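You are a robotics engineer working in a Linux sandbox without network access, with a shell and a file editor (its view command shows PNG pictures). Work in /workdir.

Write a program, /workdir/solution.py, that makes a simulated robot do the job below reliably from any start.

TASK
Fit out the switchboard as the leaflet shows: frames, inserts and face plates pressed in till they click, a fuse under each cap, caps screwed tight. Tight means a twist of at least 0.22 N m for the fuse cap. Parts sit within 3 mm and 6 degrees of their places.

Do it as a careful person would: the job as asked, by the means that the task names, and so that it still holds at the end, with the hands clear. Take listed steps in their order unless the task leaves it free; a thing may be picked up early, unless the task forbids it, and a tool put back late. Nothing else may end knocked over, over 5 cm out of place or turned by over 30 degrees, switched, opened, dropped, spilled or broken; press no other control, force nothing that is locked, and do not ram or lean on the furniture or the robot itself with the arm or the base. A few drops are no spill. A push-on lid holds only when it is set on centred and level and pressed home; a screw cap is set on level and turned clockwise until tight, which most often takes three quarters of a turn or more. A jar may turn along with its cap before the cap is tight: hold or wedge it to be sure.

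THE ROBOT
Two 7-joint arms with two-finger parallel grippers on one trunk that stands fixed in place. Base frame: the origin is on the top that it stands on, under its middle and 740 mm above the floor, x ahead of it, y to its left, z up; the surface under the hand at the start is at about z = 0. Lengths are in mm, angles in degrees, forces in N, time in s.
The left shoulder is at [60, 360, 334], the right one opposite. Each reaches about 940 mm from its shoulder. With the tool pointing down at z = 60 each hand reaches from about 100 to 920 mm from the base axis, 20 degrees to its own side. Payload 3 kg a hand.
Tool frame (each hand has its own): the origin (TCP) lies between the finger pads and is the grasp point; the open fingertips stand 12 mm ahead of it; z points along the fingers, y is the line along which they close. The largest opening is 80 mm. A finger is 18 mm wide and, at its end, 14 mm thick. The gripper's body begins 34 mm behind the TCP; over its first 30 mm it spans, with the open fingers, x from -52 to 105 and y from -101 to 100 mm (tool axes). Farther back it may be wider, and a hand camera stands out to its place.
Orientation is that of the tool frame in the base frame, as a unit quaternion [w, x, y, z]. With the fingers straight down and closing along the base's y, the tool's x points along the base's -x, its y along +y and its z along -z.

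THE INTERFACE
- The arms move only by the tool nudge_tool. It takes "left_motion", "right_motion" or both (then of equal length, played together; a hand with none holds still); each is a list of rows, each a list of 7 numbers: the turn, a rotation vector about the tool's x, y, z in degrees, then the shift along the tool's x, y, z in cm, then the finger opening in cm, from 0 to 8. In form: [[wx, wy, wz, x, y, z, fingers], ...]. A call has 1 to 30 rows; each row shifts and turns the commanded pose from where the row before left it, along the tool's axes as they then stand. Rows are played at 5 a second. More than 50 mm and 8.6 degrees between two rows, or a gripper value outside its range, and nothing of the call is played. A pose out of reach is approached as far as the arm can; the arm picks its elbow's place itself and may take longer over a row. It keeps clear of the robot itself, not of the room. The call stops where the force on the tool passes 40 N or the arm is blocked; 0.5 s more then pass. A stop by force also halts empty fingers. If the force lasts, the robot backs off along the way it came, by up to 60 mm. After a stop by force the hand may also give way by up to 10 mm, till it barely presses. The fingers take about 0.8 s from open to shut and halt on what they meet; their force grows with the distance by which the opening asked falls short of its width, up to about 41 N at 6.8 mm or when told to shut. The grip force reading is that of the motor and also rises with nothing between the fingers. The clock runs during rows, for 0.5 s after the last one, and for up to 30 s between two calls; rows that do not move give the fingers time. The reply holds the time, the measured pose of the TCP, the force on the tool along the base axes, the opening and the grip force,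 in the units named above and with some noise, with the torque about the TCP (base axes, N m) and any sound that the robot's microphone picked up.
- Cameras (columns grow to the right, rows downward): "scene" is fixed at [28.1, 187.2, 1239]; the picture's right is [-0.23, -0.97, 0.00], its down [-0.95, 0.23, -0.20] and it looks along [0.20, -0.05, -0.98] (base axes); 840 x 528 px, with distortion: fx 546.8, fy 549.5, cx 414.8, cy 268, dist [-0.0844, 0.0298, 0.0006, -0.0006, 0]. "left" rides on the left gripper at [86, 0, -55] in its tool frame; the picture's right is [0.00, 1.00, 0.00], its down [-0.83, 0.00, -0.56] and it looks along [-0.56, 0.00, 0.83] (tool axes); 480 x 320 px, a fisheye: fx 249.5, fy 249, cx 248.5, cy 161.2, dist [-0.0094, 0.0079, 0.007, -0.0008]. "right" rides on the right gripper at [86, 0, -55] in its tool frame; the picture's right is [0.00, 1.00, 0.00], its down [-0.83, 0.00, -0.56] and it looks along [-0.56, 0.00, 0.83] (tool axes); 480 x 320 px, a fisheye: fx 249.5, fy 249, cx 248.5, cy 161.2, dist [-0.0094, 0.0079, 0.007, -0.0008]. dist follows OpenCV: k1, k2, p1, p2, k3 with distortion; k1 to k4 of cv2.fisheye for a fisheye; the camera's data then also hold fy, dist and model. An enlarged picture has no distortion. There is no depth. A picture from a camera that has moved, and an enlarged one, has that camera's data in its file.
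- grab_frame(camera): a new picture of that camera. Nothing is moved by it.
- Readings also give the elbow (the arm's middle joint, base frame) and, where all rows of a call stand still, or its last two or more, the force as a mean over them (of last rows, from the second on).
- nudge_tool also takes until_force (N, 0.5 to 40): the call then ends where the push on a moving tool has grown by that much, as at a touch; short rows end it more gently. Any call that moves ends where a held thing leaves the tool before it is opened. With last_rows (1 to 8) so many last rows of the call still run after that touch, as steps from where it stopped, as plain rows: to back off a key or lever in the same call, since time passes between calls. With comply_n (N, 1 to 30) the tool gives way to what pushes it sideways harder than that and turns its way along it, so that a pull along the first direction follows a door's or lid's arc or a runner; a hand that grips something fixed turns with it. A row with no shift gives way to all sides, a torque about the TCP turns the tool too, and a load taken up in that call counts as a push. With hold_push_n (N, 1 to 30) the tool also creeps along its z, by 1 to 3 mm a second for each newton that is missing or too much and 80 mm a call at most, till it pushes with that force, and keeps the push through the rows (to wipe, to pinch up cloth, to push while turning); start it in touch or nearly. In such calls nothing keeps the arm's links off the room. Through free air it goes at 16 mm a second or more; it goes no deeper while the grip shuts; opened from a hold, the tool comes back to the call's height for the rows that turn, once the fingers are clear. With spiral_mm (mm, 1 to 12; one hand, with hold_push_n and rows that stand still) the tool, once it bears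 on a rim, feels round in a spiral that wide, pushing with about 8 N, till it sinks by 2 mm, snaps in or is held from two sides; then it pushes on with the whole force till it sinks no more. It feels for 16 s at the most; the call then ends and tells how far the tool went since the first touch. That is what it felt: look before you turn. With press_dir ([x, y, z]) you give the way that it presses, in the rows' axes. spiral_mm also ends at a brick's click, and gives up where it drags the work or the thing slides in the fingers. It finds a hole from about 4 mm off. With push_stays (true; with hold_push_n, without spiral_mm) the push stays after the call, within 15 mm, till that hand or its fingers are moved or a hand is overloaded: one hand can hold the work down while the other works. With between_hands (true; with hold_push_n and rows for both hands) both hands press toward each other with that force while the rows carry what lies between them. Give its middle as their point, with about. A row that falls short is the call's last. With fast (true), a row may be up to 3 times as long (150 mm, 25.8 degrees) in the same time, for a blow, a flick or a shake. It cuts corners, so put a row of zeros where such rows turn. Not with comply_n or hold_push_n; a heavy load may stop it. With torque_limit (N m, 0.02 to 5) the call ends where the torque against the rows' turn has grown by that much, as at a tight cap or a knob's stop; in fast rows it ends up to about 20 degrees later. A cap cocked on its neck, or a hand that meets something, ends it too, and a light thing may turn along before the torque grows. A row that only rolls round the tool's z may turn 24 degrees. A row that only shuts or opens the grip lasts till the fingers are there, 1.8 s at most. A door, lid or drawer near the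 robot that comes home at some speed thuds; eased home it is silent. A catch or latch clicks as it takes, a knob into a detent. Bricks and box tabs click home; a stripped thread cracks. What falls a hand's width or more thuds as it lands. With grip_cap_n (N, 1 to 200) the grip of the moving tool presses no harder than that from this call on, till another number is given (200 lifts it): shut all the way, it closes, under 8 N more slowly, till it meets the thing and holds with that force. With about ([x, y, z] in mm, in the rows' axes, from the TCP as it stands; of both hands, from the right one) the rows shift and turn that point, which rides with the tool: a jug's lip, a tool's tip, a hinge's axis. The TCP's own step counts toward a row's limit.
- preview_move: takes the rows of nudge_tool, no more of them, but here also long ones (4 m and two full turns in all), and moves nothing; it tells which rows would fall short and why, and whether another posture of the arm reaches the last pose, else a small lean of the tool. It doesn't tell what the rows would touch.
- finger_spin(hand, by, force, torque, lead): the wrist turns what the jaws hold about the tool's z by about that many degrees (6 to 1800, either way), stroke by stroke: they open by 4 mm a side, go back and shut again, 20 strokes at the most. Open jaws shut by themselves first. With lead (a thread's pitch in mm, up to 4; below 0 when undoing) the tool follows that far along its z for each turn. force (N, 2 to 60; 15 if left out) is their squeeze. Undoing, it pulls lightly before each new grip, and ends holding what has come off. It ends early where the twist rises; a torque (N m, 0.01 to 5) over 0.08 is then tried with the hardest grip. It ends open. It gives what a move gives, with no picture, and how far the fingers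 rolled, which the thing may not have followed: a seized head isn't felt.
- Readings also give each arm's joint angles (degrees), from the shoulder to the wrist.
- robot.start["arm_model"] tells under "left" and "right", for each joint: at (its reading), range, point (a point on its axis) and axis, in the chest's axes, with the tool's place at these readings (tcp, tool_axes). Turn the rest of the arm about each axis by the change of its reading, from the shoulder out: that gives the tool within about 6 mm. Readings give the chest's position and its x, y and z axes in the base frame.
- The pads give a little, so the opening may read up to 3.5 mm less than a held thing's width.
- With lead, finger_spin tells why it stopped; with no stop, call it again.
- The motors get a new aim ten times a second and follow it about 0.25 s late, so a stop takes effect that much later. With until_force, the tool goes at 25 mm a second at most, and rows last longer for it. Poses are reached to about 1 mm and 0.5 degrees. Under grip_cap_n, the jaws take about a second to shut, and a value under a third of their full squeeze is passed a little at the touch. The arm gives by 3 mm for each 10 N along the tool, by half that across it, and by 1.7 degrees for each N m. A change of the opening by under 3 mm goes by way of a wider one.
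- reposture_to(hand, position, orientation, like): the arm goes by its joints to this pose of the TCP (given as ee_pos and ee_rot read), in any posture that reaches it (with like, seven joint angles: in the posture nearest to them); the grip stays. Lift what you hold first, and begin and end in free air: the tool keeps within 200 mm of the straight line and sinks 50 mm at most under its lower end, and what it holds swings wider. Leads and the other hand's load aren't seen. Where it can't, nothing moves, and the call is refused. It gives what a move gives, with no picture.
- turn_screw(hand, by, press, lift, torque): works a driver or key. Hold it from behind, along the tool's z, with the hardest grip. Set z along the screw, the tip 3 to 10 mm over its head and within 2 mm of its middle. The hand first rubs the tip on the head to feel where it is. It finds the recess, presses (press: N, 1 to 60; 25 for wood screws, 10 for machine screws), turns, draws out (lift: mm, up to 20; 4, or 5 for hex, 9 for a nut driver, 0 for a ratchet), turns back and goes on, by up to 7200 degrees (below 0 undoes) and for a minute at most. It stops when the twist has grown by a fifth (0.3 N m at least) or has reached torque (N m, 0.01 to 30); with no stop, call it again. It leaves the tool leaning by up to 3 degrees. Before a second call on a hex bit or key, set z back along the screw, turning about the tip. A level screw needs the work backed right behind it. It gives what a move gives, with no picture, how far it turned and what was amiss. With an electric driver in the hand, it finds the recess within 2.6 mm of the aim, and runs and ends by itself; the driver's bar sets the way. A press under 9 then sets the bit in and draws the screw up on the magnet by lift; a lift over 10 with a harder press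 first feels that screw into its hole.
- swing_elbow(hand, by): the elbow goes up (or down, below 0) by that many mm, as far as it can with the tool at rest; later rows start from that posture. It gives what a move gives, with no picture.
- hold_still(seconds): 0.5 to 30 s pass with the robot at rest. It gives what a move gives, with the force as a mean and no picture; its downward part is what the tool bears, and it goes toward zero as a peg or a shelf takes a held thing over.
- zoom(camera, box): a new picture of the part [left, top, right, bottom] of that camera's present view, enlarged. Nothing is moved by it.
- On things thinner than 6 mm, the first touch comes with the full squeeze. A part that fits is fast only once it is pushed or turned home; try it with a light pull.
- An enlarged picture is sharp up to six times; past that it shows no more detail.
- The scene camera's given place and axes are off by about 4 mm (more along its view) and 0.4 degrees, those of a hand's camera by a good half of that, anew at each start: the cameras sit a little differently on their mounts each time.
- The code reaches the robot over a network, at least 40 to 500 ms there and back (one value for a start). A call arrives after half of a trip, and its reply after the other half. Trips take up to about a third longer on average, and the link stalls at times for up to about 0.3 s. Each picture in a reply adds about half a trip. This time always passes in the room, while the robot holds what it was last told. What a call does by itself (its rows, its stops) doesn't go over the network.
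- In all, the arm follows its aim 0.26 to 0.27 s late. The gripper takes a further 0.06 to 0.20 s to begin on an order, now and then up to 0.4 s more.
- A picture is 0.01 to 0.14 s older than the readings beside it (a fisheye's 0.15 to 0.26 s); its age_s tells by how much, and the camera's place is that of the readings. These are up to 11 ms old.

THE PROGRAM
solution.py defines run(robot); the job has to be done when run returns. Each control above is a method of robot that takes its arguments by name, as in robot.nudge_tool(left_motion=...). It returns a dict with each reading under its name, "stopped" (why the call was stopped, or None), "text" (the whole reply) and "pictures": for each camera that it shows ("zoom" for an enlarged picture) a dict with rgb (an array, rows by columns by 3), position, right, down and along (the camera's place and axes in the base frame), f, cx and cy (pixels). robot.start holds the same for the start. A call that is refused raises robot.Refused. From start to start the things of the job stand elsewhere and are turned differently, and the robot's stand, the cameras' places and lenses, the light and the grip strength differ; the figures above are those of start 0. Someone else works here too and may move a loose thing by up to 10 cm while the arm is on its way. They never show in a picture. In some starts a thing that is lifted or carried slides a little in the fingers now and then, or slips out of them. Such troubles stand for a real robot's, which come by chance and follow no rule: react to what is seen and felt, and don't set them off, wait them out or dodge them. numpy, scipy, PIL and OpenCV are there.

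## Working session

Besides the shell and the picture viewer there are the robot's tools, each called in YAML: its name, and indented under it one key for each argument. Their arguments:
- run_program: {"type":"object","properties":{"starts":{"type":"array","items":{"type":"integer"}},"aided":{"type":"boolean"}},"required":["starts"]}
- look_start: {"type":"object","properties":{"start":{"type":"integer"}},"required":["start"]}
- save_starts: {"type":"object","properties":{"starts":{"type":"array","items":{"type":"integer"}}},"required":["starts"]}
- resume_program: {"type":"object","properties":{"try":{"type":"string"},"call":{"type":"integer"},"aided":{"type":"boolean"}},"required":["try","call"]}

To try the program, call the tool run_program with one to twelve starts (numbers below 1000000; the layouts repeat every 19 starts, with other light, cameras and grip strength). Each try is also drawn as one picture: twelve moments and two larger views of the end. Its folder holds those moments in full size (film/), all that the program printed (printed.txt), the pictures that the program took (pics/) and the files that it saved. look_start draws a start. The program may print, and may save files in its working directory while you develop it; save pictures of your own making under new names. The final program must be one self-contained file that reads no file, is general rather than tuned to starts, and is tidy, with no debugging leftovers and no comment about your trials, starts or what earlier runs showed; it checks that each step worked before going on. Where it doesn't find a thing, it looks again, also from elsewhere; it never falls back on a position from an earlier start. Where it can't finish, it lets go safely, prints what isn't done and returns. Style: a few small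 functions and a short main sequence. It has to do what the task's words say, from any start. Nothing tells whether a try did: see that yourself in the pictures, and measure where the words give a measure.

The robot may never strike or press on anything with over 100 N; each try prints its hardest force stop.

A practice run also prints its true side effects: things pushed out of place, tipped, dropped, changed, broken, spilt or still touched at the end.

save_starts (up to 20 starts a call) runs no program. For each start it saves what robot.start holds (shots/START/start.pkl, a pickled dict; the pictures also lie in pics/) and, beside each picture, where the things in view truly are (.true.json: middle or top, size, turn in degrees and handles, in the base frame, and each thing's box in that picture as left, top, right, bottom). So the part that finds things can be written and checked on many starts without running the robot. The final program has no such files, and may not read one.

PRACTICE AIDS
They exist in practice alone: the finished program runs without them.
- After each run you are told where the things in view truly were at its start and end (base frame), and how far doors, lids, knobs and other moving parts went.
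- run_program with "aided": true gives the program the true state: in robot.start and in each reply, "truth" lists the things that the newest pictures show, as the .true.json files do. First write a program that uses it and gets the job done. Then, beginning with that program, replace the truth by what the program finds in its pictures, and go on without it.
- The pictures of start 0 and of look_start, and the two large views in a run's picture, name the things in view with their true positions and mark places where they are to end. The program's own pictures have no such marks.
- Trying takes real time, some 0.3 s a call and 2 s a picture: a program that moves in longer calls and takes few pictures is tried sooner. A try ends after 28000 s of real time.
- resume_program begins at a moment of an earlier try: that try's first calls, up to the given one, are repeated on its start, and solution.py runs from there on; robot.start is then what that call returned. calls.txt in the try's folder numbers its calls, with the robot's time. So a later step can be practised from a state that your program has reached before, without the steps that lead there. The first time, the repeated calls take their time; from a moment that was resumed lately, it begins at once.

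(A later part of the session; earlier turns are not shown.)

run_program:
  starts: [75,76,77,78,79,80,81,82,83,84]
  aided: true

```text
start 75: the program ran to its end; ended at 2348 s after 1158 calls; force stops 2, the hardest at 40 N; side effects: none; picture: runs/046_start75/film.png
truly, at the start (base frame, mm): cartridge fuse middle [219.0, 64.0, 18.0], turned -100.0 degrees; cartridge fuse middle [445.0, -233.0, 18.0], turned 5.0 degrees; black mounting frame middle [178.0, 251.0, 7.0], turned -168.0 degrees; socket insert middle [162.0, 123.0, 13.0], turned 21.0 degrees; socket insert middle [620.0, -40.0, 13.0], turned 69.0 degrees; socket insert middle [387.0, -120.0, 13.0], turned -137.0 degrees; face plate middle [95.0, 565.0, 5.0], turned 180.0 degrees; grey mounting frame middle [349.0, 700.0, 7.0], turned 136.0 degrees; switch insert middle [73.0, -106.0, 13.0], turned -93.0 degrees; pilot lamp middle [281.0, -112.0, 13.0], turned -147.0 degrees; switch insert middle [84.0, 57.0, 13.0], turned 154.0 degrees; face plate middle [485.0, 588.0, 5.0], turned 13.0 degrees; green mounting frame middle [354.0, 481.0, 7.0], turned 110.0 degrees; blank insert middle [307.0, -177.0, 13.0], turned -97.0 degrees; bell push middle [264.0, -60.0, 13.0], turned -4.0 degrees; blank insert middle [86.0, -34.0, 13.0], turned 29.0 degrees
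truly, at the end (base frame, mm): cartridge fuse middle [378.0, 65.0, 42.0], turned 112.0 degrees; cartridge fuse middle [302.0, 65.0, 42.0], turned 53.0 degrees; black mounting frame middle [340.0, 328.0, 51.0], turned -90.0 degrees; socket insert middle [364.0, 328.0, 52.0], turned 90.0 degrees; socket insert middle [340.0, 328.0, 52.0], turned -90.0 degrees; face plate middle [340.0, 328.0, 57.0], turned 90.0 degrees; grey mounting frame middle [340.0, 242.0, 51.0], turned -90.0 degrees; switch insert middle [316.0, 242.0, 52.0], turned -89.0 degrees; pilot lamp middle [340.0, 242.0, 52.0], turned -90.0 degrees; switch insert middle [364.0, 242.0, 52.0], turned -90.0 degrees; face plate middle [340.0, 242.0, 57.0], turned 90.0 degrees; green mounting frame middle [340.0, 156.0, 51.0], turned 90.0 degrees; blank insert middle [364.0, 156.0, 52.0], turned -90.0 degrees; bell push middle [340.0, 156.0, 52.0], turned 90.0 degrees; blank insert middle [316.0, 156.0, 52.0], turned -91.0 degrees; face plate middle [340.0, 156.0, 57.0], turned -90.0 degrees
fitted 19 calls 1158 sim 2347.5 real 2191 cpu 357 rss 587

start 76: the program ran to its end; ended at 2448 s after 1229 calls; force stops 11, the hardest at 49 N; side effects: none; picture: runs/046_start76/film.png
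truly, at the start (base frame, mm): cartridge fuse middle [517.0, -231.0, 18.0], turned 101.0 degrees; cartridge fuse middle [274.0, -172.0, 18.0], turned -87.0 degrees; black mounting frame middle [250.0, 412.0, 7.0], turned -38.0 degrees; socket insert middle [562.0, -157.0, 13.0], turned 114.0 degrees; socket insert middle [221.0, -299.0, 13.0], turned -170.0 degrees; socket insert middle [422.0, -400.0, 13.0], turned -153.0 degrees; face plate middle [483.0, 331.0, 5.0], turned -94.0 degrees; switch insert middle [187.0, -23.0, 13.0], turned 157.0 degrees; pilot lamp middle [650.0, -224.0, 13.0], turned 125.0 degrees; switch insert middle [168.0, -232.0, 13.0], turned -172.0 degrees; face plate middle [464.0, 471.0, 5.0], turned -90.0 degrees; green mounting frame middle [144.0, 177.0, 7.0], turned 60.0 degrees; blank insert middle [210.0, 58.0, 13.0], turned -42.0 degrees; bell push middle [132.0, -120.0, 13.0], turned -77.0 degrees; blank insert middle [327.0, -150.0, 13.0], turned -104.0 degrees; face plate middle [467.0, 643.0, 5.0], turned 5.0 degrees
truly, at the end (base frame, mm): cartridge fuse middle [302.0, -37.0, 42.0], turned 101.0 degrees; black mounting frame middle [340.0, 228.0, 52.0], turned -90.0 degrees; socket insert middle [365.0, 228.0, 52.0], turned 90.0 degrees; socket insert middle [340.0, 228.0, 52.0], turned -90.0 degrees; socket insert middle [316.0, 228.0, 52.0], turned -90.0 degrees; face plate middle [340.0, 56.0, 57.0], turned 90.0 degrees; switch insert middle [364.0, 142.0, 52.0], turned 90.0 degrees; pilot lamp middle [340.0, 142.0, 52.0], turned -89.0 degrees; switch insert middle [316.0, 142.0, 52.0], turned 90.0 degrees; face plate middle [340.0, 142.0, 57.0], turned -90.0 degrees; blank insert middle [364.0, 56.0, 52.0], turned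 -90.0 degrees; bell push middle [340.0, 56.0, 52.0], turned -90.0 degrees; blank insert middle [316.0, 56.0, 52.0], turned 90.0 degrees; face plate middle [340.0, 228.0, 57.0], turned 90.0 degrees; fuse cap middle [302.0, -36.0, 49.0], turned 37.0 degrees; fuse cap middle [378.0, -36.0, 49.0], turned 170.0 degrees
fitted 19 calls 1228 sim 2448.0 real 2499 cpu 526 rss 649

start 77: the program ran to its end; ended at 2442 s after 1186 calls; force stops 0; side effects: none; picture: runs/046_start77/film.png
truly, at the start (base frame, mm): cartridge fuse middle [370.0, 10.0, 6.0], turned 90.0 degrees; cartridge fuse middle [254.0, 118.0, 18.0], turned 147.0 degrees; black mounting frame middle [161.0, 197.0, 7.0], turned 117.0 degrees; socket insert middle [305.0, -102.0, 13.0], turned 166.0 degrees; socket insert middle [347.0, -328.0, 13.0], turned -67.0 degrees; socket insert middle [509.0, 63.0, 13.0], turned 142.0 degrees; face plate middle [512.0, 179.0, 5.0], turned -2.0 degrees; grey mounting frame middle [289.0, 724.0, 7.0], turned 52.0 degrees; switch insert middle [81.0, -211.0, 13.0], turned -30.0 degrees; pilot lamp middle [555.0, -115.0, 13.0], turned 52.0 degrees; switch insert middle [454.0, -187.0, 13.0], turned 174.0 degrees; face plate middle [383.0, 487.0, 5.0], turned -89.0 degrees; green mounting frame middle [619.0, 530.0, 7.0], turned -10.0 degrees; blank insert middle [387.0, -259.0, 13.0], turned 176.0 degrees; bell push middle [75.0, -73.0, 13.0], turned 48.0 degrees; blank insert middle [202.0, -311.0, 13.0], turned 97.0 degrees
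truly, at the end (base frame, mm): cartridge fuse middle [301.0, 64.0, 42.0], turned 10.0 degrees; cartridge fuse middle [378.0, 63.0, 42.0], turned 101.0 degrees; black mounting frame middle [340.0, 328.0, 51.0], turned 90.0 degrees; socket insert middle [364.0, 328.0, 52.0], turned -90.0 degrees; socket insert middle [340.0, 328.0, 52.0], turned 90.0 degrees; socket insert middle [316.0, 328.0, 52.0], turned 90.0 degrees; face plate middle [340.0, 328.0, 57.0], turned -90.0 degrees; grey mounting frame middle [340.0, 242.0, 51.0], turned 90.0 degrees; switch insert middle [316.0, 242.0, 52.0], turned 90.0 degrees; pilot lamp middle [340.0, 242.0, 52.0], turned 90.0 degrees; switch insert middle [364.0, 242.0, 52.0], turned -90.0 degrees; face plate middle [340.0, 242.0, 57.0], turned 90.0 degrees; green mounting frame middle [340.0, 156.0, 51.0], turned -90.0 degrees; blank insert middle [364.0, 156.0, 52.0], turned -90.0 degrees; bell push middle [340.0, 156.0, 52.0], turned 91.0 degrees; blank insert middle [316.0, 156.0, 52.0], turned -90.0 degrees
fitted 19 calls 1185 sim 2441.5 real 2253 cpu 349 rss 647

start 78: the program ran to its end; ended at 1677 s after 874 calls; force stops 1, the hardest at 40 N; side effects: none; picture: runs/046_start78/film.png
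truly, at the start (base frame, mm): cartridge fuse middle [399.0, -197.0, 18.0], turned -97.0 degrees; cartridge fuse middle [292.0, -184.0, 18.0], turned 59.0 degrees; black mounting frame middle [152.0, 462.0, 7.0], turned 20.0 degrees; socket insert middle [341.0, -291.0, 13.0], turned 100.0 degrees; socket insert middle [188.0, -189.0, 13.0], turned 86.0 degrees; socket insert middle [445.0, -290.0, 13.0], turned 45.0 degrees; face plate middle [481.0, 151.0, 5.0], turned 10.0 degrees; grey mounting frame middle [437.0, 334.0, 7.0], turned -92.0 degrees; switch insert middle [423.0, -431.0, 13.0], turned 175.0 degrees; pilot lamp middle [210.0, 46.0, 13.0], turned 33.0 degrees; switch insert middle [481.0, -384.0, 13.0], turned -172.0 degrees; face plate middle [486.0, 463.0, 5.0], turned -118.0 degrees; green mounting frame middle [131.0, 70.0, 7.0], turned -173.0 degrees; blank insert middle [501.0, 15.0, 13.0], turned -135.0 degrees; bell push middle [212.0, -21.0, 13.0], turned 107.0 degrees; blank insert middle [124.0, -167.0, 13.0], turned 98.0 degrees
truly, at the end (base frame, mm): cartridge fuse middle [379.0, -36.0, 42.0], turned -52.0 degrees; cartridge fuse middle [302.0, -36.0, 42.0], turned -94.0 degrees; socket insert middle [340.0, 228.0, 52.0], turned -90.0 degrees; socket insert middle [364.0, 228.0, 52.0], turned 90.0 degrees; socket insert middle [316.0, 228.0, 52.0], turned 90.0 degrees; face plate middle [340.0, 228.0, 57.0], turned 91.0 degrees; grey mounting frame middle [340.0, 142.0, 51.0], turned -90.0 degrees; switch insert middle [316.0, 142.0, 52.0], turned -90.0 degrees; pilot lamp middle [340.0, 142.0, 52.0], turned 90.0 degrees; switch insert middle [364.0, 142.0, 52.0], turned -90.0 degrees; face plate middle [340.0, 142.0, 57.0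], turned 90.0 degrees; blank insert middle [364.0, 56.0, 52.0], turned -90.0 degrees; bell push middle [340.0, 56.0, 52.0], turned 89.0 degrees; blank insert middle [316.0, 56.0, 52.0], turned 90.0 degrees; face plate middle [340.0, 56.0, 57.0], turned -90.0 degrees; fuse cap middle [378.0, -36.0, 49.0], turned 73.0 degrees
fitted 19 calls 874 sim 1677.3 real 1504 cpu 207 rss 591

start 79: the program ran to its end; ended at 2136 s after 1102 calls; force stops 0; side effects: none; picture: runs/046_start79/film.png
truly, at the start (base frame, mm): cartridge fuse middle [429.0, -231.0, 18.0], turned 2.0 degrees; cartridge fuse middle [340.0, -136.0, 18.0], turned -106.0 degrees; black mounting frame middle [-17.0, 507.0, 7.0], turned 166.0 degrees; socket insert middle [103.0, 36.0, 13.0], turned -15.0 degrees; socket insert middle [139.0, 147.0, 13.0], turned -131.0 degrees; socket insert middle [461.0, 98.0, 13.0], turned 39.0 degrees; face plate middle [465.0, 481.0, 5.0], turned -99.0 degrees; grey mounting frame middle [245.0, 668.0, 7.0], turned 5.0 degrees; switch insert middle [356.0, -43.0, 13.0], turned -111.0 degrees; pilot lamp middle [176.0, 230.0, 13.0], turned -46.0 degrees; switch insert middle [234.0, -47.0, 13.0], turned -166.0 degrees; face plate middle [290.0, 848.0, 5.0], turned 61.0 degrees; green mounting frame middle [201.0, 521.0, 7.0], turned -73.0 degrees; blank insert middle [439.0, 323.0, 13.0], turned 54.0 degrees; bell push middle [190.0, 34.0, 13.0], turned 2.0 degrees; blank insert middle [351.0, -219.0, 13.0], turned -9.0 degrees
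truly, at the end (base frame, mm): cartridge fuse middle [253.0, 114.0, 42.0], turned -119.0 degrees; socket insert middle [314.0, 378.0, 52.0], turned -90.0 degrees; socket insert middle [290.0, 378.0, 52.0], turned 90.0 degrees; face plate middle [290.0, 378.0, 57.0], turned 90.0 degrees; grey mounting frame middle [290.0, 292.0, 51.0], turned 90.0 degrees; switch insert middle [314.0, 292.0, 52.0], turned -90.0 degrees; pilot lamp middle [290.0, 292.0, 52.0], turned -90.0 degrees; face plate middle [290.0, 292.0, 57.0], turned -90.0 degrees; green mounting frame middle [290.0, 206.0, 51.0], turned -90.0 degrees; blank insert middle [314.0, 206.0, 52.0], turned 90.0 degrees; bell push middle [290.0, 206.0, 52.0], turned -90.0 degrees; blank insert middle [266.0, 206.0, 52.0], turned 90.0 degrees; face plate middle [290.0, 206.0, 57.0], turned 90.0 degrees; fuse cap middle [328.0, 114.0, 49.0], turned 84.0 degrees; fuse cap middle [252.0, 114.0, 49.0], turned 109.0 degrees
fitted 19 calls 1099 sim 2136.4 real 2144 cpu 349 rss 623

start 80: the program ran to its end; ended at 2839 s after 1288 calls; force stops 0; side effects: fuse cap is still touched; picture: runs/046_start80/film.png
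truly, at the start (base frame, mm): cartridge fuse middle [451.0, -87.0, 18.0], turned -139.0 degrees; cartridge fuse middle [454.0, -18.0, 18.0], turned 71.0 degrees; black mounting frame middle [341.0, 191.0, 7.0], turned -157.0 degrees; socket insert middle [423.0, -536.0, 13.0], turned -77.0 degrees; socket insert middle [485.0, -249.0, 13.0], turned -140.0 degrees; face plate middle [527.0, 130.0, 5.0], turned -83.0 degrees; grey mounting frame middle [238.0, 385.0, 7.0], turned -130.0 degrees; switch insert middle [369.0, -631.0, 13.0], turned -129.0 degrees; pilot lamp middle [249.0, -311.0, 13.0], turned -164.0 degrees; switch insert middle [301.0, -628.0, 13.0], turned -46.0 degrees; face plate middle [465.0, 231.0, 5.0], turned -90.0 degrees; blank insert middle [570.0, -549.0, 13.0], turned -102.0 degrees; bell push middle [152.0, -479.0, 13.0], turned -123.0 degrees; blank insert middle [512.0, -137.0, 13.0], turned 39.0 degrees; face plate middle [570.0, 366.0, 5.0], turned 132.0 degrees; fuse cap middle [330.0, -492.0, 15.0], turned -135.0 degrees
truly, at the end (base frame, mm): cartridge fuse middle [378.0, -236.0, 42.0], turned -139.0 degrees; cartridge fuse middle [303.0, -236.0, 42.0], turned 100.0 degrees; black mounting frame middle [340.0, 28.0, 51.0], turned -90.0 degrees; socket insert middle [316.0, 28.0, 52.0], turned 90.0 degrees; socket insert middle [340.0, 28.0, 52.0], turned 90.0 degrees; socket insert middle [364.0, 28.0, 52.0], turned -90.0 degrees; face plate middle [340.0, 28.0, 57.0], turned -90.0 degrees; grey mounting frame middle [340.0, -58.0, 51.0], turned 90.0 degrees; switch insert middle [316.0, -58.0, 52.0], turned -90.0 degrees; pilot lamp middle [340.0, -58.0, 52.0], turned -90.0 degrees; switch insert middle [364.0, -58.0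, 52.0], turned 91.0 degrees; face plate middle [340.0, -58.0, 57.0], turned 90.0 degrees; blank insert middle [316.0, -144.0, 52.0], turned -90.0 degrees; bell push middle [340.0, -144.0, 52.0], turned -90.0 degrees; blank insert middle [364.0, -144.0, 52.0], turned 90.0 degrees; face plate middle [340.0, -144.0, 57.0], turned 90.0 degrees
fitted 18 calls 1287 sim 2838.9 real 3003 cpu 901 rss 646

start 81: the program ran to its end; ended at 2477 s after 1288 calls; force stops 1, the hardest at 40 N; side effects: none; picture: runs/046_start81/film.png
truly, at the start (base frame, mm): cartridge fuse middle [458.0, 65.0, 18.0], turned 111.0 degrees; cartridge fuse middle [276.0, 14.0, 18.0], turned -81.0 degrees; black mounting frame middle [108.0, 544.0, 7.0], turned 99.0 degrees; socket insert middle [493.0, -155.0, 13.0], turned 121.0 degrees; socket insert middle [113.0, 104.0, 13.0], turned -48.0 degrees; socket insert middle [319.0, -230.0, 13.0], turned 166.0 degrees; face plate middle [490.0, 234.0, 5.0], turned -171.0 degrees; grey mounting frame middle [182.0, 683.0, 7.0], turned -37.0 degrees; switch insert middle [413.0, -160.0, 13.0], turned -128.0 degrees; pilot lamp middle [403.0, -23.0, 13.0], turned -121.0 degrees; switch insert middle [526.0, 12.0, 13.0], turned -156.0 degrees; face plate middle [438.0, 548.0, 5.0], turned -84.0 degrees; green mounting frame middle [280.0, 498.0, 7.0], turned -25.0 degrees; blank insert middle [173.0, -276.0, 13.0], turned -26.0 degrees; bell push middle [502.0, -241.0, 13.0], turned -165.0 degrees; blank insert middle [585.0, -135.0, 13.0], turned 122.0 degrees
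truly, at the end (base frame, mm): cartridge fuse middle [379.0, 64.0, 42.0], turned 111.0 degrees; cartridge fuse middle [302.0, 63.0, 42.0], turned -81.0 degrees; black mounting frame middle [340.0, 328.0, 51.0], turned -90.0 degrees; socket insert middle [340.0, 328.0, 52.0], turned -90.0 degrees; socket insert middle [364.0, 328.0, 52.0], turned -90.0 degrees; socket insert middle [316.0, 328.0, 52.0], turned -89.0 degrees; face plate middle [340.0, 328.0, 57.0], turned -90.0 degrees; grey mounting frame middle [340.0, 242.0, 51.0], turned 90.0 degrees; switch insert middle [316.0, 242.0, 52.0], turned -90.0 degrees; pilot lamp middle [340.0, 242.0, 52.0], turned 90.0 degrees; switch insert middle [364.0, 242.0, 52.0], turned -90.0 degrees; face plate middle [340.0, 242.0, 57.0], turned -90.0 degrees; green mounting frame middle [340.0, 156.0, 51.0], turned -90.0 degrees; blank insert middle [316.0, 156.0, 52.0], turned 90.0 degrees; bell push middle [340.0, 156.0, 52.0], turned -90.0 degrees; blank insert middle [364.0, 156.0, 52.0], turned 90.0 degrees
fitted 19 calls 1288 sim 2477.4 real 2401 cpu 411 rss 571

start 82: the program ran to its end; ended at 1766 s after 997 calls; force stops 1, the hardest at 40 N; side effects: none; picture: runs/046_start82/film.png
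truly, at the start (base frame, mm): cartridge fuse middle [138.0, 30.0, 18.0], turned -133.0 degrees; cartridge fuse middle [467.0, 183.0, 18.0], turned -11.0 degrees; black mounting frame middle [269.0, 752.0, 7.0], turned 93.0 degrees; socket insert middle [643.0, -91.0, 13.0], turned -163.0 degrees; socket insert middle [148.0, 84.0, 13.0], turned -130.0 degrees; socket insert middle [551.0, -79.0, 13.0], turned 86.0 degrees; face plate middle [487.0, 437.0, 5.0], turned -91.0 degrees; grey mounting frame middle [131.0, 545.0, 7.0], turned -21.0 degrees; switch insert middle [234.0, -3.0, 13.0], turned -48.0 degrees; pilot lamp middle [505.0, -274.0, 13.0], turned -27.0 degrees; switch insert middle [282.0, -138.0, 13.0], turned 166.0 degrees; face plate middle [350.0, 587.0, 5.0], turned -126.0 degrees; green mounting frame middle [347.0, 445.0, 7.0], turned 111.0 degrees; blank insert middle [396.0, -165.0, 13.0], turned -161.0 degrees; bell push middle [120.0, -97.0, 13.0], turned -125.0 degrees; blank insert middle [227.0, 126.0, 13.0], turned -75.0 degrees
truly, at the end (base frame, mm): cartridge fuse middle [379.0, 64.0, 42.0], turned -86.0 degrees; cartridge fuse middle [563.0, 81.0, 6.0], turned -180.0 degrees; black mounting frame middle [340.0, 328.0, 51.0], turned 90.0 degrees; socket insert middle [316.0, 328.0, 52.0], turned -90.0 degrees; socket insert middle [364.0, 328.0, 52.0], turned -91.0 degrees; socket insert middle [340.0, 328.0, 52.0], turned 90.0 degrees; face plate middle [340.0, 328.0, 57.0], turned -90.0 degrees; grey mounting frame middle [340.0, 242.0, 51.0], turned 90.0 degrees; switch insert middle [364.0, 242.0, 52.0], turned 90.0 degrees; pilot lamp middle [340.0, 242.0, 52.0], turned 90.0 degrees; switch insert middle [316.0, 242.0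, 52.0], turned -90.0 degrees; face plate middle [340.0, 242.0, 57.0], turned -90.0 degrees; green mounting frame middle [340.0, 156.0, 51.0], turned 90.0 degrees; blank insert middle [316.0, 156.0, 52.0], turned -90.0 degrees; bell push middle [340.0, 156.0, 52.0], turned 89.0 degrees; blank insert middle [364.0, 156.0, 52.0], turned -89.0 degrees
fitted 16 calls 997 sim 1765.5 real 1760 cpu 279 rss 583

start 83: the program ran to its end; ended at 1731 s after 922 calls; force stops 0; side effects: none; picture: runs/046_start83/film.png
truly, at the start (base frame, mm): cartridge fuse middle [228.0, -250.0, 18.0], turned 108.0 degrees; cartridge fuse middle [433.0, -160.0, 18.0], turned 66.0 degrees; black mounting frame middle [327.0, 154.0, 7.0], turned -72.0 degrees; socket insert middle [622.0, -325.0, 13.0], turned 58.0 degrees; socket insert middle [478.0, -97.0, 13.0], turned 141.0 degrees; socket insert middle [215.0, -400.0, 13.0], turned 138.0 degrees; face plate middle [495.0, 60.0, 5.0], turned 6.0 degrees; grey mounting frame middle [314.0, 264.0, 7.0], turned -73.0 degrees; switch insert middle [253.0, -606.0, 13.0], turned -9.0 degrees; pilot lamp middle [497.0, -541.0, 13.0], turned -77.0 degrees; switch insert middle [119.0, -474.0, 13.0], turned -142.0 degrees; face plate middle [477.0, 270.0, 5.0], turned -112.0 degrees; green mounting frame middle [113.0, 50.0, 7.0], turned 9.0 degrees; blank insert middle [436.0, -508.0, 13.0], turned -9.0 degrees; bell push middle [307.0, -422.0, 13.0], turned -41.0 degrees; blank insert middle [563.0, -469.0, 13.0], turned 86.0 degrees
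truly, at the end (base frame, mm): cartridge fuse middle [302.0, -236.0, 42.0], turned 108.0 degrees; cartridge fuse middle [378.0, -235.0, 42.0], turned 65.0 degrees; black mounting frame middle [340.0, 28.0, 51.0], turned -90.0 degrees; socket insert middle [340.0, 28.0, 52.0], turned 90.0 degrees; socket insert middle [364.0, 28.0, 52.0], turned 90.0 degrees; socket insert middle [316.0, 28.0, 52.0], turned -90.0 degrees; face plate middle [340.0, 28.0, 57.0], turned 90.0 degrees; grey mounting frame middle [340.0, -58.0, 51.0], turned -90.0 degrees; switch insert middle [364.0, -58.0, 52.0], turned 89.0 degrees; pilot lamp middle [340.0, -58.0, 52.0], turned 90.0 degrees; switch insert middle [316.0, -58.0, 52.0], turned -90.0 degrees; face plate middle [340.0, -58.0, 57.0], turned -90.0 degrees; blank insert middle [364.0, -144.0, 52.0], turned 90.0 degrees; bell push middle [340.0, -144.0, 52.0], turned -90.0 degrees; blank insert middle [316.0, -144.0, 52.0], turned 90.0 degrees; face plate middle [340.0, -144.0, 57.0], turned 90.0 degrees
fitted 19 calls 921 sim 1730.5 real 1574 cpu 249 rss 533

start 84: the program ran to its end; ended at 1780 s after 938 calls; force stops 1, the hardest at 40 N; side effects: none; picture: runs/046_start84/film.png
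truly, at the start (base frame, mm): cartridge fuse middle [78.0, -58.0, 18.0], turned 87.0 degrees; cartridge fuse middle [578.0, -195.0, 18.0], turned -81.0 degrees; black mounting frame middle [320.0, 596.0, 7.0], turned -5.0 degrees; socket insert middle [181.0, 75.0, 13.0], turned 157.0 degrees; socket insert middle [411.0, -140.0, 13.0], turned -120.0 degrees; socket insert middle [500.0, -127.0, 13.0], turned -91.0 degrees; face plate middle [502.0, 374.0, 5.0], turned -87.0 degrees; switch insert middle [591.0, -17.0, 13.0], turned -71.0 degrees; pilot lamp middle [347.0, -225.0, 13.0], turned 60.0 degrees; switch insert middle [179.0, -46.0, 13.0], turned -175.0 degrees; face plate middle [487.0, 518.0, 5.0], turned -80.0 degrees; green mounting frame middle [288.0, 471.0, 7.0], turned 59.0 degrees; blank insert middle [468.0, 116.0, 13.0], turned 140.0 degrees; bell push middle [604.0, -106.0, 13.0], turned -103.0 degrees; blank insert middle [254.0, -87.0, 13.0], turned -36.0 degrees; face plate middle [475.0, 653.0, 5.0], turned -170.0 degrees
truly, at the end (base frame, mm): cartridge fuse middle [377.0, 64.0, 42.0], turned -36.0 degrees; black mounting frame middle [340.0, 328.0, 51.0], turned -90.0 degrees; socket insert middle [364.0, 328.0, 52.0], turned 90.0 degrees; socket insert middle [340.0, 328.0, 52.0], turned -90.0 degrees; socket insert middle [316.0, 328.0, 52.0], turned -90.0 degrees; face plate middle [340.0, 328.0, 57.0], turned 90.0 degrees; switch insert middle [316.0, 242.0, 52.0], turned -90.0 degrees; pilot lamp middle [340.0, 242.0, 52.0], turned 90.0 degrees; switch insert middle [364.0, 242.0, 52.0], turned -90.0 degrees; face plate middle [340.0, 242.0, 57.0], turned 90.0 degrees; green mounting frame middle [340.0, 156.0, 51.0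], turned -90.0 degrees; blank insert middle [364.0, 156.0, 52.0], turned 90.0 degrees; bell push middle [340.0, 156.0, 52.0], turned -90.0 degrees; blank insert middle [316.0, 156.0, 52.0], turned 89.0 degrees; face plate middle [340.0, 156.0, 57.0], turned 90.0 degrees; fuse cap middle [302.0, 64.0, 49.0], turned 78.0 degrees
fitted 19 calls 938 sim 1779.6 real 1628 cpu 227 rss 632
```

```bash
cd /workdir; for d in runs/046_start*; do echo "== $d inj $(grep -c INJECT $d/log.txt) drag $(grep -c DRAG $d/log.txt) $(tail -1 $d/printed.txt)"; grep -o "PRINT.*" $d/log.txt | grep -v "slipped\|does not click\|does not fit" | cut -c7-110 | sort | uniq -c | sort -rn | head -6; done
```

```text
== runs/046_start75 inj 6 drag 1 fitted 19 calls 1158 sim 2347.5 real 2191 cpu 357 rss 587
      1 what looked like a switch is a blank; trying again
      1 what looked like a socket is a switch; trying again
== runs/046_start76 inj 3 drag 0 fitted 19 calls 1228 sim 2448.0 real 2499 cpu 526 rss 649
      1 the plate does not go in; trying again
      1 the left arm was stopped: stopped (left hand): the force on the tool passed its limit at 43 N (the readi
== runs/046_start77 inj 5 drag 0 fitted 19 calls 1185 sim 2441.5 real 2253 cpu 349 rss 647
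      1 the socket is not where it was seen; trying again
== runs/046_start78 inj 2 drag 0 fitted 19 calls 874 sim 1677.3 real 1504 cpu 207 rss 591
== runs/046_start79 inj 3 drag 1 fitted 19 calls 1099 sim 2136.4 real 2144 cpu 349 rss 623
      1 the left arm fell short of a pose; trying again
== runs/046_start80 inj 7 drag 2 fitted 18 calls 1287 sim 2838.9 real 3003 cpu 901 rss 646
     16 there is no room to put the cap down; trying again
      1 Stopped: the cap could not be fitted. Not fitted: cap.
== runs/046_start81 inj 6 drag 3 fitted 19 calls 1288 sim 2477.4 real 2401 cpu 411 rss 571
      1 the plate does not go in; trying again
== runs/046_start82 inj 1 drag 0 fitted 16 calls 997 sim 1765.5 real 1760 cpu 279 rss 583
      1 no fuse stands upright on the table
      1 Stopped: the fuse could not be fitted. Not fitted: fuse, cap, cap.
== runs/046_start83 inj 3 drag 0 fitted 19 calls 921 sim 1730.5 real 1574 cpu 249 rss 533
== runs/046_start84 inj 2 drag 0 fitted 19 calls 938 sim 1779.6 real 1628 cpu 227 rss 632
```

```bash
cd /workdir; X="look|colour|survey|calib|RECOVER|recovered"; dev/log 046_start80 1220 1300 "$X" | uniq | head -32; echo; grep -n "INJECT" runs/046_start82/log.txt | cut -c1-100;  dev/log 046_start82 800 1000 "colour|nudge|repost" | grep -A45 INJECT | cut -c1-130 | head -60
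```

```text
1220 found cap [489. -20. 0. 0. 0. 0.] score 0.59 [0.25 0.33 -0.44 0.01 -0.01]
1220 grasp left cost 6 w 34 46 ready z [0. 0. -1.] hover 55 [39. 28. 2. 122. -2. 30. 13.] cpu 1.6
1224 measure cap [1.25 1.31 -0. 0. -0. -0.] sup 0.63
1226 nudge_ l until_=5 [490.2, -19.5, 26.1] F [-0.3, -0.9, 0.1] w 46.5 
1229 nudge_ l until_=20 [489.5, -17.4, 80.6] F [0.0, -0.4, -0.3] w 33.6 
1231 INJECT [307.8 -232.4 113.8]
1233 PRINT the cap slipped out of the fingers; trying again
1243 rough 340 -102 3 [329. -192. 36.]
1251 locate 329 -192 (array([333., -196., 35.]), 'tilt 110') cpu 9 [('fuse cap', [332.0, -197.0, 35.0], 112)]
1251 grasp left cost 80 w 30 42 STAGE z [-0.34 -0.06 -0.94] hover 55 [42. 37. 18. 102. 10. 51. -40.] cpu 85.6
1255 measure cap [1.01 1.53 -0. 0. -0. -1.7] sup 0.64
1257 nudge_ l until_=5 [338.6, -199.7, 53.9] F [0.4, -1.4, 0.5] w 41.4 
1260 nudge_ l until_=20 [338.2, -199.3, 106.9] F [-0.9, 0.8, 0.6] w 29.4 
1260 plan down cpu 10.2 [68. 20. 7. 133. -5. 27. 34.]
1263 measure cap [-1.53 -0.22 0. 0.01 -0. -0.06] sup 0.61
1265 nudge_ l until_=4 [191.6, -146.2, 39.8] F [-0.2, 0.9, -0.3] w 29.4 
1266 nudge_ l until_=3 [191.2, -145.6, 36.3] F [0.0, 0.3, 1.6] w 29.4 row 7: F changed by as much as was
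1268 set down [177.7 -152.3 17. -100.9 -20.1 -85.5] UNSURE
1274 rough 188 -142 2 [192. -146. 21.]
1279 locate 192 -146 (array([191., -145., 17.]), 'tilt 90') cpu 16 [('fuse cap', [191.0, -146.0, 17.0], 90)]
1279 grasp left cost 30 w 34 46 STAGE z [-0.01 0. -1.] hover 55 [67. 21. 7. 133. -5. 26. -56.] cpu 7.1
1282 measure cap [0.63 -0.12 -0. -0. 0. 0.29] sup 0.68
1284 nudge_ l until_=5 [195.0, -141.0, 30.3] F [0.1, 0.1, -0.3] w 45.4 
1287 nudge_ l until_=20 [195.9, -142.0, 84.2] F [-0.1, -0.5, -0.5] w 33.0 
1287 PRINT there is no room to put the cap down; trying again
1287 PRINT Stopped: the cap could not be fitted. Not fitted: cap.

447:[858 1490.2] INJECT [391.3  75.4 112. ]
858 INJECT [391.3 75.4 112.]
860 PRINT the fuse slipped out of the fingers; trying again
861 RECOVER fuse [391.4 75.7 75.9 -0. -0. -0.1]
872 rough 341 196 3 []
880 rough 391 76 3 []
882 look 139 27 [139. 25. 351.]
882 found fuse [138.7 29.4 0. 0. 0. 0.] score 0.84 [-0.28 -0.03 0.73 0.83 nan]
882 grasp left cost 4 w 12 24 ready z [0. -0. -1.] hover 55 [55. -1. 22. 167. 1. 14. -44.] cpu 2.0
886 measure fuse [-0.01 0.27 -0. -0. 0. -0.] sup 0.70
894 measure fuse [-0.7 0.97 -0. -0.01 -0.01 -0.] sup 0.68
894 seat [0.15 0.25 -0.01 0. 0.01 -0.05] level 59.8
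904 touch fuse -0.0 
904 STEP fuse (-38, -178.1, 24) rss 583
915 look 138 28 [138. 26. 351.]
918 look 440 89 [439. 90. 422.]
920 look 563 81 [562. 82. 351.]
922 look 660 89 [659. 90. 422.]
925 look 220 89 [220. 87. 421.]
927 look 0 89 [2. 88. 421.]
930 look 220 -138 [220. -140. 421.]
932 look 440 -138 [438. -138. 421.]
935 look 0 -138 [-2. -139. 418.]
938 look 660 -138 [661. -140. 418.]
942 look 660 316 [661. 314. 421.]
944 look 440 316 [439. 315. 421.]
946 look 220 316 [220. 314. 421.]
948 look 0 316 [51. 225. 408.]
951 look 220 -365 [219. -366. 419.]
955 look 0 -365 [-99. -365. 406.]
960 look 440 -365 [439. -364. 418.]
962 look 660 -365 [660. -364. 418.]
965 look 660 543 [661. 541. 421.]
967 look 440 543 [441. 541. 421.]
969 look 220 543 [223. 542. 421.]
971 look 0 543 [3. 543. 421.]
974 look 660 770 [661. 768. 421.]
976 look 440 770 [443. 768. 421.]
976 PRINT no fuse stands upright on the table
976 RECOVER fuse [563. 63. 6. -69.3 69.3 69.3]
986 rough 563 81 3 []
996 rough 341 196 3 []
996 PRINT Stopped: the fuse could not be fitted. Not fitted: fuse, cap, cap.
```

```bash
cd /workdir; grep -n "passed its limit" runs/046_start{75,76,78,81,82,84}/log.txt | sed -E 's/ +/ /g; s/runs.046_start//; s/log.txt:[0-9]+://' | cut -c1-150; grep -B6 "fell short" runs/046_start79/log.txt | sed -E 's/ +/ /g' | cut -c1-250
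```

```text
75/[670 1241.2] nudge_ l until_=6 rel [ 0.2 -0.5 13.2] F [-0.3, 0.8, -0.1] w 30.0 row 21: F passed its limit at 40 N heard: snap
75/[1155 2341.3] nudge_ l until_=6 [302.1, 64.7, 76.7] F [0.0, -0.6, 0.1] w 8.4 row 17: F passed its limit at 40 N
76/[620 1099.1] nudge_ l rel [ 2.5 -0.4 2.9] F [-0.9, 0.4, 6.6] w 73.2 row 3: F passed its limit at 40 N 
76/[630 1117.0] nudge_ l rel [-0.1 -0.8 -0.5] F [0.1, 0.4, 0.0] w 73.2 row 12: F passed its limit at 40 N
76/[631 1118.0] nudge_ l rel [-0.5 -1.3 -0.5] F [0.3, -0.4, -0.1] w 73.2 row 2: F passed its limit at 40 N 
76/[684 1213.7] nudge_ l rel [ 2.6 -1.1 3.4] F [0.8, 1.6, 2.1] w 73.0 row 3: F passed its limit at 49 N 
76/[727 1294.4] nudge_ l rel [ 2.7 -1.1 2.8] F [-1.7, 0.0, 6.3] w 73.0 row 12: F passed its limit at 43 N
76/[734 1304.7] nudge_ l rel [ 5.7 -0.8 3.3] F [-4.3, 1.4, 16.6] w 73.0 row 15: F passed its limit at 43 N
76/[737 1309.1] nudge_ l rel [ 3.6 -0.8 3.2] F [-2.1, 1.4, 14.4] w 73.0 row 5: F passed its limit at 45 N 
76/[747 1326.1] nudge_ l rel [ 1.1 -0.6 0. ] F [-0.5, 1.2, 0.1] w 73.0 row 8: F passed its limit at 40 N 
76/[748 1327.0] nudge_ l rel [ 1.2 -0.6 -0.1] F [0.1, -0.5, 6.1] w 73.0 row 2: F passed its limit at 42 N 
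76/[749 1327.6] nudge_ l rel [ 1.1 -0.5 -0.1] F [-4.6, 1.0, 12.9] w 73.0 row 1: F passed its limit at 40 N 
76/[750 1330.6] repost l rel [2.5 0.6 7.1] F [-2.8, -3.3, 0.7] w 73.0 stopped: F passed its limit at 43 heard: pop
76/[750 1330.6] PRINT the left arm was stopped: stopped (left hand): the force on the tool passed its limit at 43 N (the readings are from after the s
78/[530 894.7] nudge_ l rel [ 0.3 1.5 -1.5] F [1.2, -0.2, 1.3] w 73.1 row 3: F passed its limit at 40 N 
81/[733 1345.5] nudge_ l until_=15 [317.2, -159.7, 37.9] F [1.1, 0.6, -0.1] w 0.0 row 28: F passed its limit at 40 N
82/[331 569.5] nudge_ l spiral=3 rel [-2.1 0.8 7.4] F [-0.3, 1.0, 0.8] w 44.2 row 5: F passed its limit at 40 N went: [-3.2, 0.8, -8.3]
84/[935 1773.8] nudge_ l until_=6 [301.2, 63.4, 76.5] F [0.2, -0.4, 0.2] w 8.0 row 16: F passed its limit at 40 N
[ 64 128.5] found black frame [-18. 507.3 0. 0. 0. 76.4] score 0.47 [-0.38 -0.02 -0.34 -0.18 nan]
[ 64 128.5] grasp left cost 36 w 28.3 34 STAGE z [ 0.69 -0.17 -0.71] hover 55 [-99. 3. -37. 169. 28. 54. 4.] cpu 11.1
[ 65 141.7] REFUSED reposture_to it found no way there; nothing moved [array([-97.1, -44.3, -22.2, 163.1, -11.8, 81.5, 13.4])] [-98.82 2.58 -36.87 169.05 28.25 53.5 4. ] [-25.47 509.14 71.76]
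[ 66 143.4] REFUSED reposture_to it found no way there; nothing moved [array([-96.4, -21.2, -31.3, 166.1, 7.6, 67.6, 9.3])] [-98.82 2.58 -36.87 169.05 28.25 53.5 4. ] [-25.47 509.14 71.76]
[ 67 144.6] REFUSED reposture_to it found no way there; nothing moved [array([-95.3, -9.5, -36.5, 167.6, 17.6, 60.4, 6.7])] [-98.82 2.58 -36.87 169.05 28.25 53.5 4. ] [-25.47 509.14 71.76]
[ 68 146.4] nudge_ l [-22.8, 519.6, 86.6] F [0.3, 0.3, -0.3] w 33.6 left hand out of reach, approached as far as the arm can: row 6 (row 6: the arm would meet the robot's body; short by 5.0 mm and 1.0 degrees)
[ 68 146.4] PRINT the left arm fell short of a pose; trying again
```

```bash
cd /workdir; dev/log 046_start76 598 790 "look|colour|rough|repost l rel.*w 73.[0-9] $" | cut -c1-150
```

```text
600 nudge_ l until_=20 [485.5, 333.0, 70.4] F [-0.6, 0.2, -0.3] w 73.2 
603 measure plate [-0.12 0.95 -0. -0.01 0. 0.03] sup 0.73
603 seat [0.04 -0.41 0.06 -0.01 -0.02 -0.06] level 67.0
605 nudge_ l until_=5 rel [4. -0.4 12.2] F [0.7, -0.7, 0.7] w 73.2 
605 REFUSED reposture_to it found no way there; nothing moved [array([109.2, -15.7, -98.3, 166. , -46.8, 21. , 56.4])] [109.2 -15.7 -98.3 166. -46.8 2
606 nudge_ l rel [4. 0.5 10.] F [0.8, -0.4, -0.3] w 73.2 
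607 nudge_ l rel [4. -0.6 3.1] F [-0.3, 0.4, 5.8] w 73.2 
608 nudge_ l until_=6 rel [2.4 -0.2 3.1] F [1.6, -0.8, 1.7] w 73.2 row 5: F changed by as much as was
609 nudge_ l rel [2.4 -0.5 2.6] F [-1.1, 2.1, 10.9] w 73.2 
610 nudge_ l rel [1.5 -0. 3.7] F [-0.6, -0.1, 0.0] w 73.2 row 3: the arm was blocked (arm ne
611 nudge_ l rel [2.1 -0. 20.1] F [0.0, -0.3, -0.1] w 73.2 
613 measure plate [-1.13 0.6 0. -0.01 0.02 -0.02] sup 0.55
613 seat [0.1 -0.3 0.1 -0.03 -0.03 0.09] level 67.0
615 nudge_ l until_=5 rel [3.1 -0.3 10.5] F [0.1, -0.5, 0.2] w 73.2 
617 nudge_ l rel [4.2 -0.6 4.3] F [1.1, -0.9, 0.6] w 73.2 
618 nudge_ l until_=6 rel [1.7 -0.3 4.6] F [0.6, 0.3, 1.9] w 73.2 row 7: F changed by as much as was
619 nudge_ l rel [1.4 -0.6 4.1] F [0.4, -0.2, 0.2] w 73.2 
620 nudge_ l rel [2.5 -0.4 2.9] F [-0.9, 0.4, 6.6] w 73.2 row 3: F passed its limit at 40 N 
621 nudge_ l rel [2.4 -0.4 17.2] F [0.8, 0.0, 0.4] w 73.2 
623 measure plate [-1.54 0.82 0. -0. 0.02 0.14] sup 0.50
623 seat [0.06 -0.32 0.01 -0. 0.01 0.01] level 66.9
625 nudge_ l until_=5 rel [3.5 0.1 10.4] F [-0.2, -0.6, -0.5] w 73.2 
627 nudge_ l rel [3.7 -0.1 5.1] F [-0.6, 0.3, 2.4] w 73.2 
628 nudge_ l until_=6 rel [1.3 -0.4 5.4] F [-0.1, -0.3, 0.2] w 73.2 row 8: F changed by as much as was
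629 nudge_ l rel [0.9 -0.2 5.3] F [0.0, -1.1, -0.7] w 73.2 
630 nudge_ l rel [-0.1 -0.8 -0.5] F [0.1, 0.4, 0.0] w 73.2 row 12: F passed its limit at 40 N
631 nudge_ l rel [-0.5 -1.3 -0.5] F [0.3, -0.4, -0.1] w 73.2 row 2: F passed its limit at 40 N 
636 measure plate [-0.49 0.26 0. 0. 0.06 -0.27] sup 0.59
636 seat [-0.95 -0.34 -0.15 0.07 0.02 -0.03] level 66.8
638 nudge_ l until_=5 rel [3.7 0.3 10.8] F [-0.3, 0.3, -0.7] w 73.2 
640 nudge_ l rel [4. -1. 3.8] F [2.8, -1.3, 1.7] w 73.2 
641 nudge_ l until_=6 rel [1. -0.4 3.9] F [0.7, -0.4, 0.3] w 73.2 row 12: F changed by as much as wa
642 nudge_ l rel [0.4 -0.4 2.5] F [1.3, 1.0, -0.1] w 73.2 
643 nudge_ l rel [1.3 -1.2 -0.9] F [-0.8, -0.6, 10.7] w 73.2 
644 nudge_ l rel [1.4 -1.2 -0.9] F [-0.6, -0.9, 17.9] w 73.2 
646 PRINT this plate does not fit; trying again
646 plan down cpu 1.0 [62. 7. 11. 162. -7. 11. -101.]
649 measure plate [-0.65 -1.05 0. 0. 0.03 -0.06] sup 0.61
651 nudge_ l until_=4 [158.8, 10.5, 20.5] F [-0.7, -0.7, 0.2] w 73.2 
652 nudge_ l until_=3 [159.5, 10.0, 15.6] F [-0.4, 0.2, 0.0] w 73.2 row 6: F changed by as much as was
654 set down [160. 10. 0. 0. 0. -180.] 
656 found plate [464. 472.7 0. 0. 0. 0.] score 0.89 [-0.31 -0.1 0.66 0.64 nan]
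656 grasp left cost 17 w 74 80 ready z [0. 0. -1.] hover 55 [-10. 13. -5. 152. 4. 16. -18.] cpu 0.3
658 measure plate [0.25 -0.43 -0. 0. -0. 0.17] sup 0.89
660 nudge_ l until_=5 [463.6, 472.1, 15.1] F [-0.9, -0.3, -0.2] w 80.0 
663 nudge_ l until_=20 [462.6, 472.3, 69.6] F [-0.4, -0.2, -0.6] w 73.0 
667 measure plate [-0.76 0.57 -0. -0.05 -0.06 -0.03] sup 0.73
667 seat [0.06 0.28 -0.03 0. 0.02 0.02] level 66.6
669 nudge_ l until_=5 rel [3.6 -0. 10.7] F [0.4, 0.4, 0.7] w 73.0 
671 nudge_ l rel [4.1 -1.5 2.9] F [-0.6, -0.8, 7.3] w 73.0 
672 nudge_ l until_=6 rel [2.6 -0.8 3.2] F [1.0, -0.2, 2.3] w 73.0 row 5: F changed by as much as was
673 nudge_ l rel [2.7 -1.3 2.7] F [-0.6, 0.7, 8.2] w 73.0 
674 nudge_ l rel [2. -0.7 4.8] F [0.6, -1.9, -0.1] w 73.0 
675 nudge_ l rel [3. -1.4 19.5] F [0.3, 0.1, -0.9] w 73.0 
677 measure plate [-2.98 0.46 0. 0.01 0.06 -0.18] sup 0.52
677 measure plate [-0.05 0.91 -0.85 0. 3.01 0.02] sup 0.69
677 seat [0.02 -0.23 -0.01 0.01 0.01 0.09] level 65.7
679 nudge_ l until_=5 rel [3.7 0.1 9.8] F [-0.4, -0.6, 0.5] w 73.0 
681 nudge_ l rel [3.8 -0.3 4.9] F [-0.4, -0.5, 0.1] w 73.0 
682 nudge_ l until_=6 rel [3. -0.6 3.3] F [-0.8, 1.4, 6.5] w 73.0 row 4: F changed by as much as was
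683 nudge_ l rel [2.8 -1. 4.3] F [1.8, -1.7, 5.7] w 73.0 
684 nudge_ l rel [2.6 -1.1 3.4] F [0.8, 1.6, 2.1] w 73.0 row 3: F passed its limit at 49 N 
685 nudge_ l rel [1.4 -1.3 21.4] F [-0.1, -0.2, -0.1] w 73.0 
687 measure plate [1.93 0.15 0. 0. -0.01 0.] sup 0.47
687 measure plate [-0.05 0.27 0.09 0.01 5.13 0.3] sup 0.61
687 seat [0.32 -0.46 -0.01 0. 0.01 0.03] level 65.8
689 nudge_ l until_=5 rel [4. -0.1 10.5] F [-0.1, -0.3, 0.1] w 73.0 
691 nudge_ l rel [4.6 -1. 4.5] F [-1.2, -0.5, 5.4] w 73.0 
692 nudge_ l until_=6 rel [2.4 -0.3 4.6] F [-0.9, 0.4, 3.5] w 73.0 row 6: F changed by as much as was
693 nudge_ l rel [2.4 -0.6 5.] F [-1.0, 2.6, 13.0] w 73.1 
694 nudge_ l rel [2.8 -0.9 2.6] F [-5.5, 1.5, 28.7] w 73.1 
695 nudge_ l rel [2.4 -1.4 17.7] F [0.4, -0.2, 0.5] w 73.1 
695 PRINT the plate does not go in; trying again
696 plan down cpu 0.7 [68. 41. -8. 101. 7. 33. 12.]
700 measure plate [2.21 0.99 -0. 0.01 0.02 -0.17] sup 0.38
700 measure plate [-0.05 1.33 -0.86 -0.01 5.09 0.06] sup 0.71
702 nudge_ l until_=4 [399.9, -229.4, 21.3] F [-0.3, 0.2, 0.7] w 73.1 
703 nudge_ l until_=3 [399.8, -229.8, 15.1] F [0.8, 0.3, 1.4] w 73.1 row 9: F changed by as much as was
705 set down [399.9 -229.9 0. 0. 0. -45.3] 
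708 found plate [466. 644. 0. 0. 0. 94.1] score 0.75 [-0.3 -0.11 0.63 0.65 nan]
708 grasp left cost 18 w 74 80 ready z [0. 0. -1.] hover 55 [-33. 20. -2. 138. 2. 22. -122.] cpu 0.3
711 measure plate [0.82 -0.22 -0. -0. -0. 0.53] sup 0.90
713 nudge_ l until_=5 [468.6, 643.2, 14.9] F [-0.3, -0.2, 0.0] w 79.7 
716 nudge_ l until_=20 [465.0, 643.5, 70.4] F [0.5, -0.5, 0.8] w 73.0 
720 measure plate [-0.93 -1.24 -0. 0.03 -0.15 0.1] sup 0.73
720 seat [0.02 0.39 -0.11 0.01 -0.04 0.04] level 66.3
722 nudge_ l until_=5 rel [4.2 -1.2 10.5] F [0.0, -0.1, 0.0] w 73.0 
724 nudge_ l rel [4.3 -1.1 3.1] F [-3.0, -0.6, 12.5] w 73.0 
725 nudge_ l until_=6 rel [3.4 -1.2 3.5] F [1.0, -0.5, 2.7] w 73.0 row 5: F changed by as much as was
726 nudge_ l rel [3.3 -1.2 3.3] F [-2.3, -0.4, 10.1] w 73.0 
727 nudge_ l rel [2.7 -1.1 2.8] F [-1.7, 0.0, 6.3] w 73.0 row 12: F passed its limit at 43 N
728 nudge_ l rel [2.9 -0.8 18.5] F [0.2, 0.2, -1.4] w 73.0 
730 measure plate [0.29 -0.86 -0. -0.01 -0. -0.02] sup 0.46
730 measure plate [-0.09 -1.1 -0.93 0.01 -4. -0.09] sup 0.70
730 seat [0.21 -0.55 0.06 -0.05 0. 0.01] level 65.5
732 nudge_ l until_=5 rel [3.2 -0.4 10.4] F [-0.1, -0.1, -1.1] w 73.0 
734 nudge_ l rel [5.7 -0.8 3.3] F [-4.3, 1.4, 16.6] w 73.0 row 15: F passed its limit at 43 N
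735 nudge_ l until_=6 rel [3.3 -0.9 3.5] F [-1.4, 0.7, 4.4] w 73.0 row 7: F changed by as much as was
736 nudge_ l rel [3.3 -1.1 3.2] F [-6.1, 1.4, 28.1] w 73.0 
737 nudge_ l rel [3.6 -0.8 3.2] F [-2.1, 1.4, 14.4] w 73.0 row 5: F passed its limit at 45 N 
738 nudge_ l rel [2.7 -0.1 19.4] F [0.1, 0.3, -1.0] w 73.0 
740 measure plate [0.38 -1.11 0. -0. -0.05 0.06] sup 0.51
740 seat [-0.06 -0.09 0.01 -0.03 0. 0.] level 65.5
742 nudge_ l until_=5 rel [3.9 0.4 10.3] F [-0.3, 0.9, -0.4] w 73.0 
744 nudge_ l rel [4.1 -0.3 6.] F [-0.5, -0.4, -0.1] w 73.0 
745 nudge_ l until_=6 rel [1.7 -0.5 5.9] F [-0.7, 0.0, 1.2] w 73.0 row 8: F changed by as much as was
746 nudge_ l rel [1.4 -0.6 5.8] F [-0.2, -0.6, -0.1] w 73.0 
747 nudge_ l rel [1.1 -0.6 0.] F [-0.5, 1.2, 0.1] w 73.0 row 8: F passed its limit at 40 N 
748 nudge_ l rel [1.2 -0.6 -0.1] F [0.1, -0.5, 6.1] w 73.0 row 2: F passed its limit at 42 N 
749 nudge_ l rel [1.1 -0.5 -0.1] F [-4.6, 1.0, 12.9] w 73.0 row 1: F passed its limit at 40 N 
750 repost l rel [2.5 0.6 7.1] F [-2.8, -3.3, 0.7] w 73.0 stopped: F passed its limit at 43 heard: pop
750 PRINT the left arm was stopped: stopped (left hand): the force on the tool passed its limit at 43 N (the readings are from after the stop); the co
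751 plan down cpu 2.4 [20. 14. -12. 149. -0. 17. -82.]
753 measure plate [0.68 -0.1 -0. -0.02 -0.02 0.33] sup 0.61
755 nudge_ l until_=4 [489.8, 310.6, 18.4] F [-0.2, -0.7, -0.2] w 73.0 
756 nudge_ l until_=3 [490.3, 310.5, 15.0] F [0.0, 0.2, 0.4] w 73.0 row 7: F changed by as much as was
758 set down [490. 309.9 0. -0. -0. 90.1] 
761 found plate [490. 310.9 0. 0. 0. 89.2] score 0.89 [-0.26 -0.12 0.56 0.54 0.05]
761 grasp right cost 8 w 74 80 ready z [-0. 0. -1.] hover 55 [55. 71. 4. 44. -4. 65. -30.] cpu 0.3
766 measure plate [0.13 -2.18 -0. -0. -0. 0.36] sup 0.85
768 nudge_ r until_=5 [490.5, 308.7, 15.3] F [0.0, -0.4, 0.5] w 79.9 
771 nudge_ r until_=20 [489.1, 309.8, 70.2] F [1.4, 0.3, 0.4] w 73.5 
775 measure plate [-0.01 -0.1 0. 0. 0.02 -0.17] sup 0.66
775 seat [-0.03 1.11 -0.02 0. 0.01 0.08] level 66.4
776 repost r rel [-3.8 -0.2 25.5] F [-0.3, -0.2, -1.1] w 73.5 
777 nudge_ r until_=5 rel [-3.4 -0.1 11.4] F [1.0, -0.7, 1.4] w 73.5 row 4: F changed by as much as was
778 repost r rel [-3.4 -0.1 11.3] F [-0.1, -0.6, 2.5] w 73.5 
779 nudge_ r rel [-3.9 0.4 6.5] F [-0.4, 0.5, 2.3] w 73.5 
780 nudge_ r until_=6 rel [1. -0.1 6.] F [-1.4, 0.7, 0.1] w 73.5 row 16: F changed by as much as wa
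781 nudge_ r rel [1.5 0.1 5.6] F [0.7, -0.6, 0.7] w 73.5 
782 nudge_ r rel [0.5 -0.2 0.1] F [-1.9, -0.6, 8.2] w 73.5 heard: snap
783 nudge_ r rel [0.5 -0.2 -0.1] F [0.7, -1.2, 1.3] w 80.0 
783 STEP plate (0, 86, 52) rss 561
```

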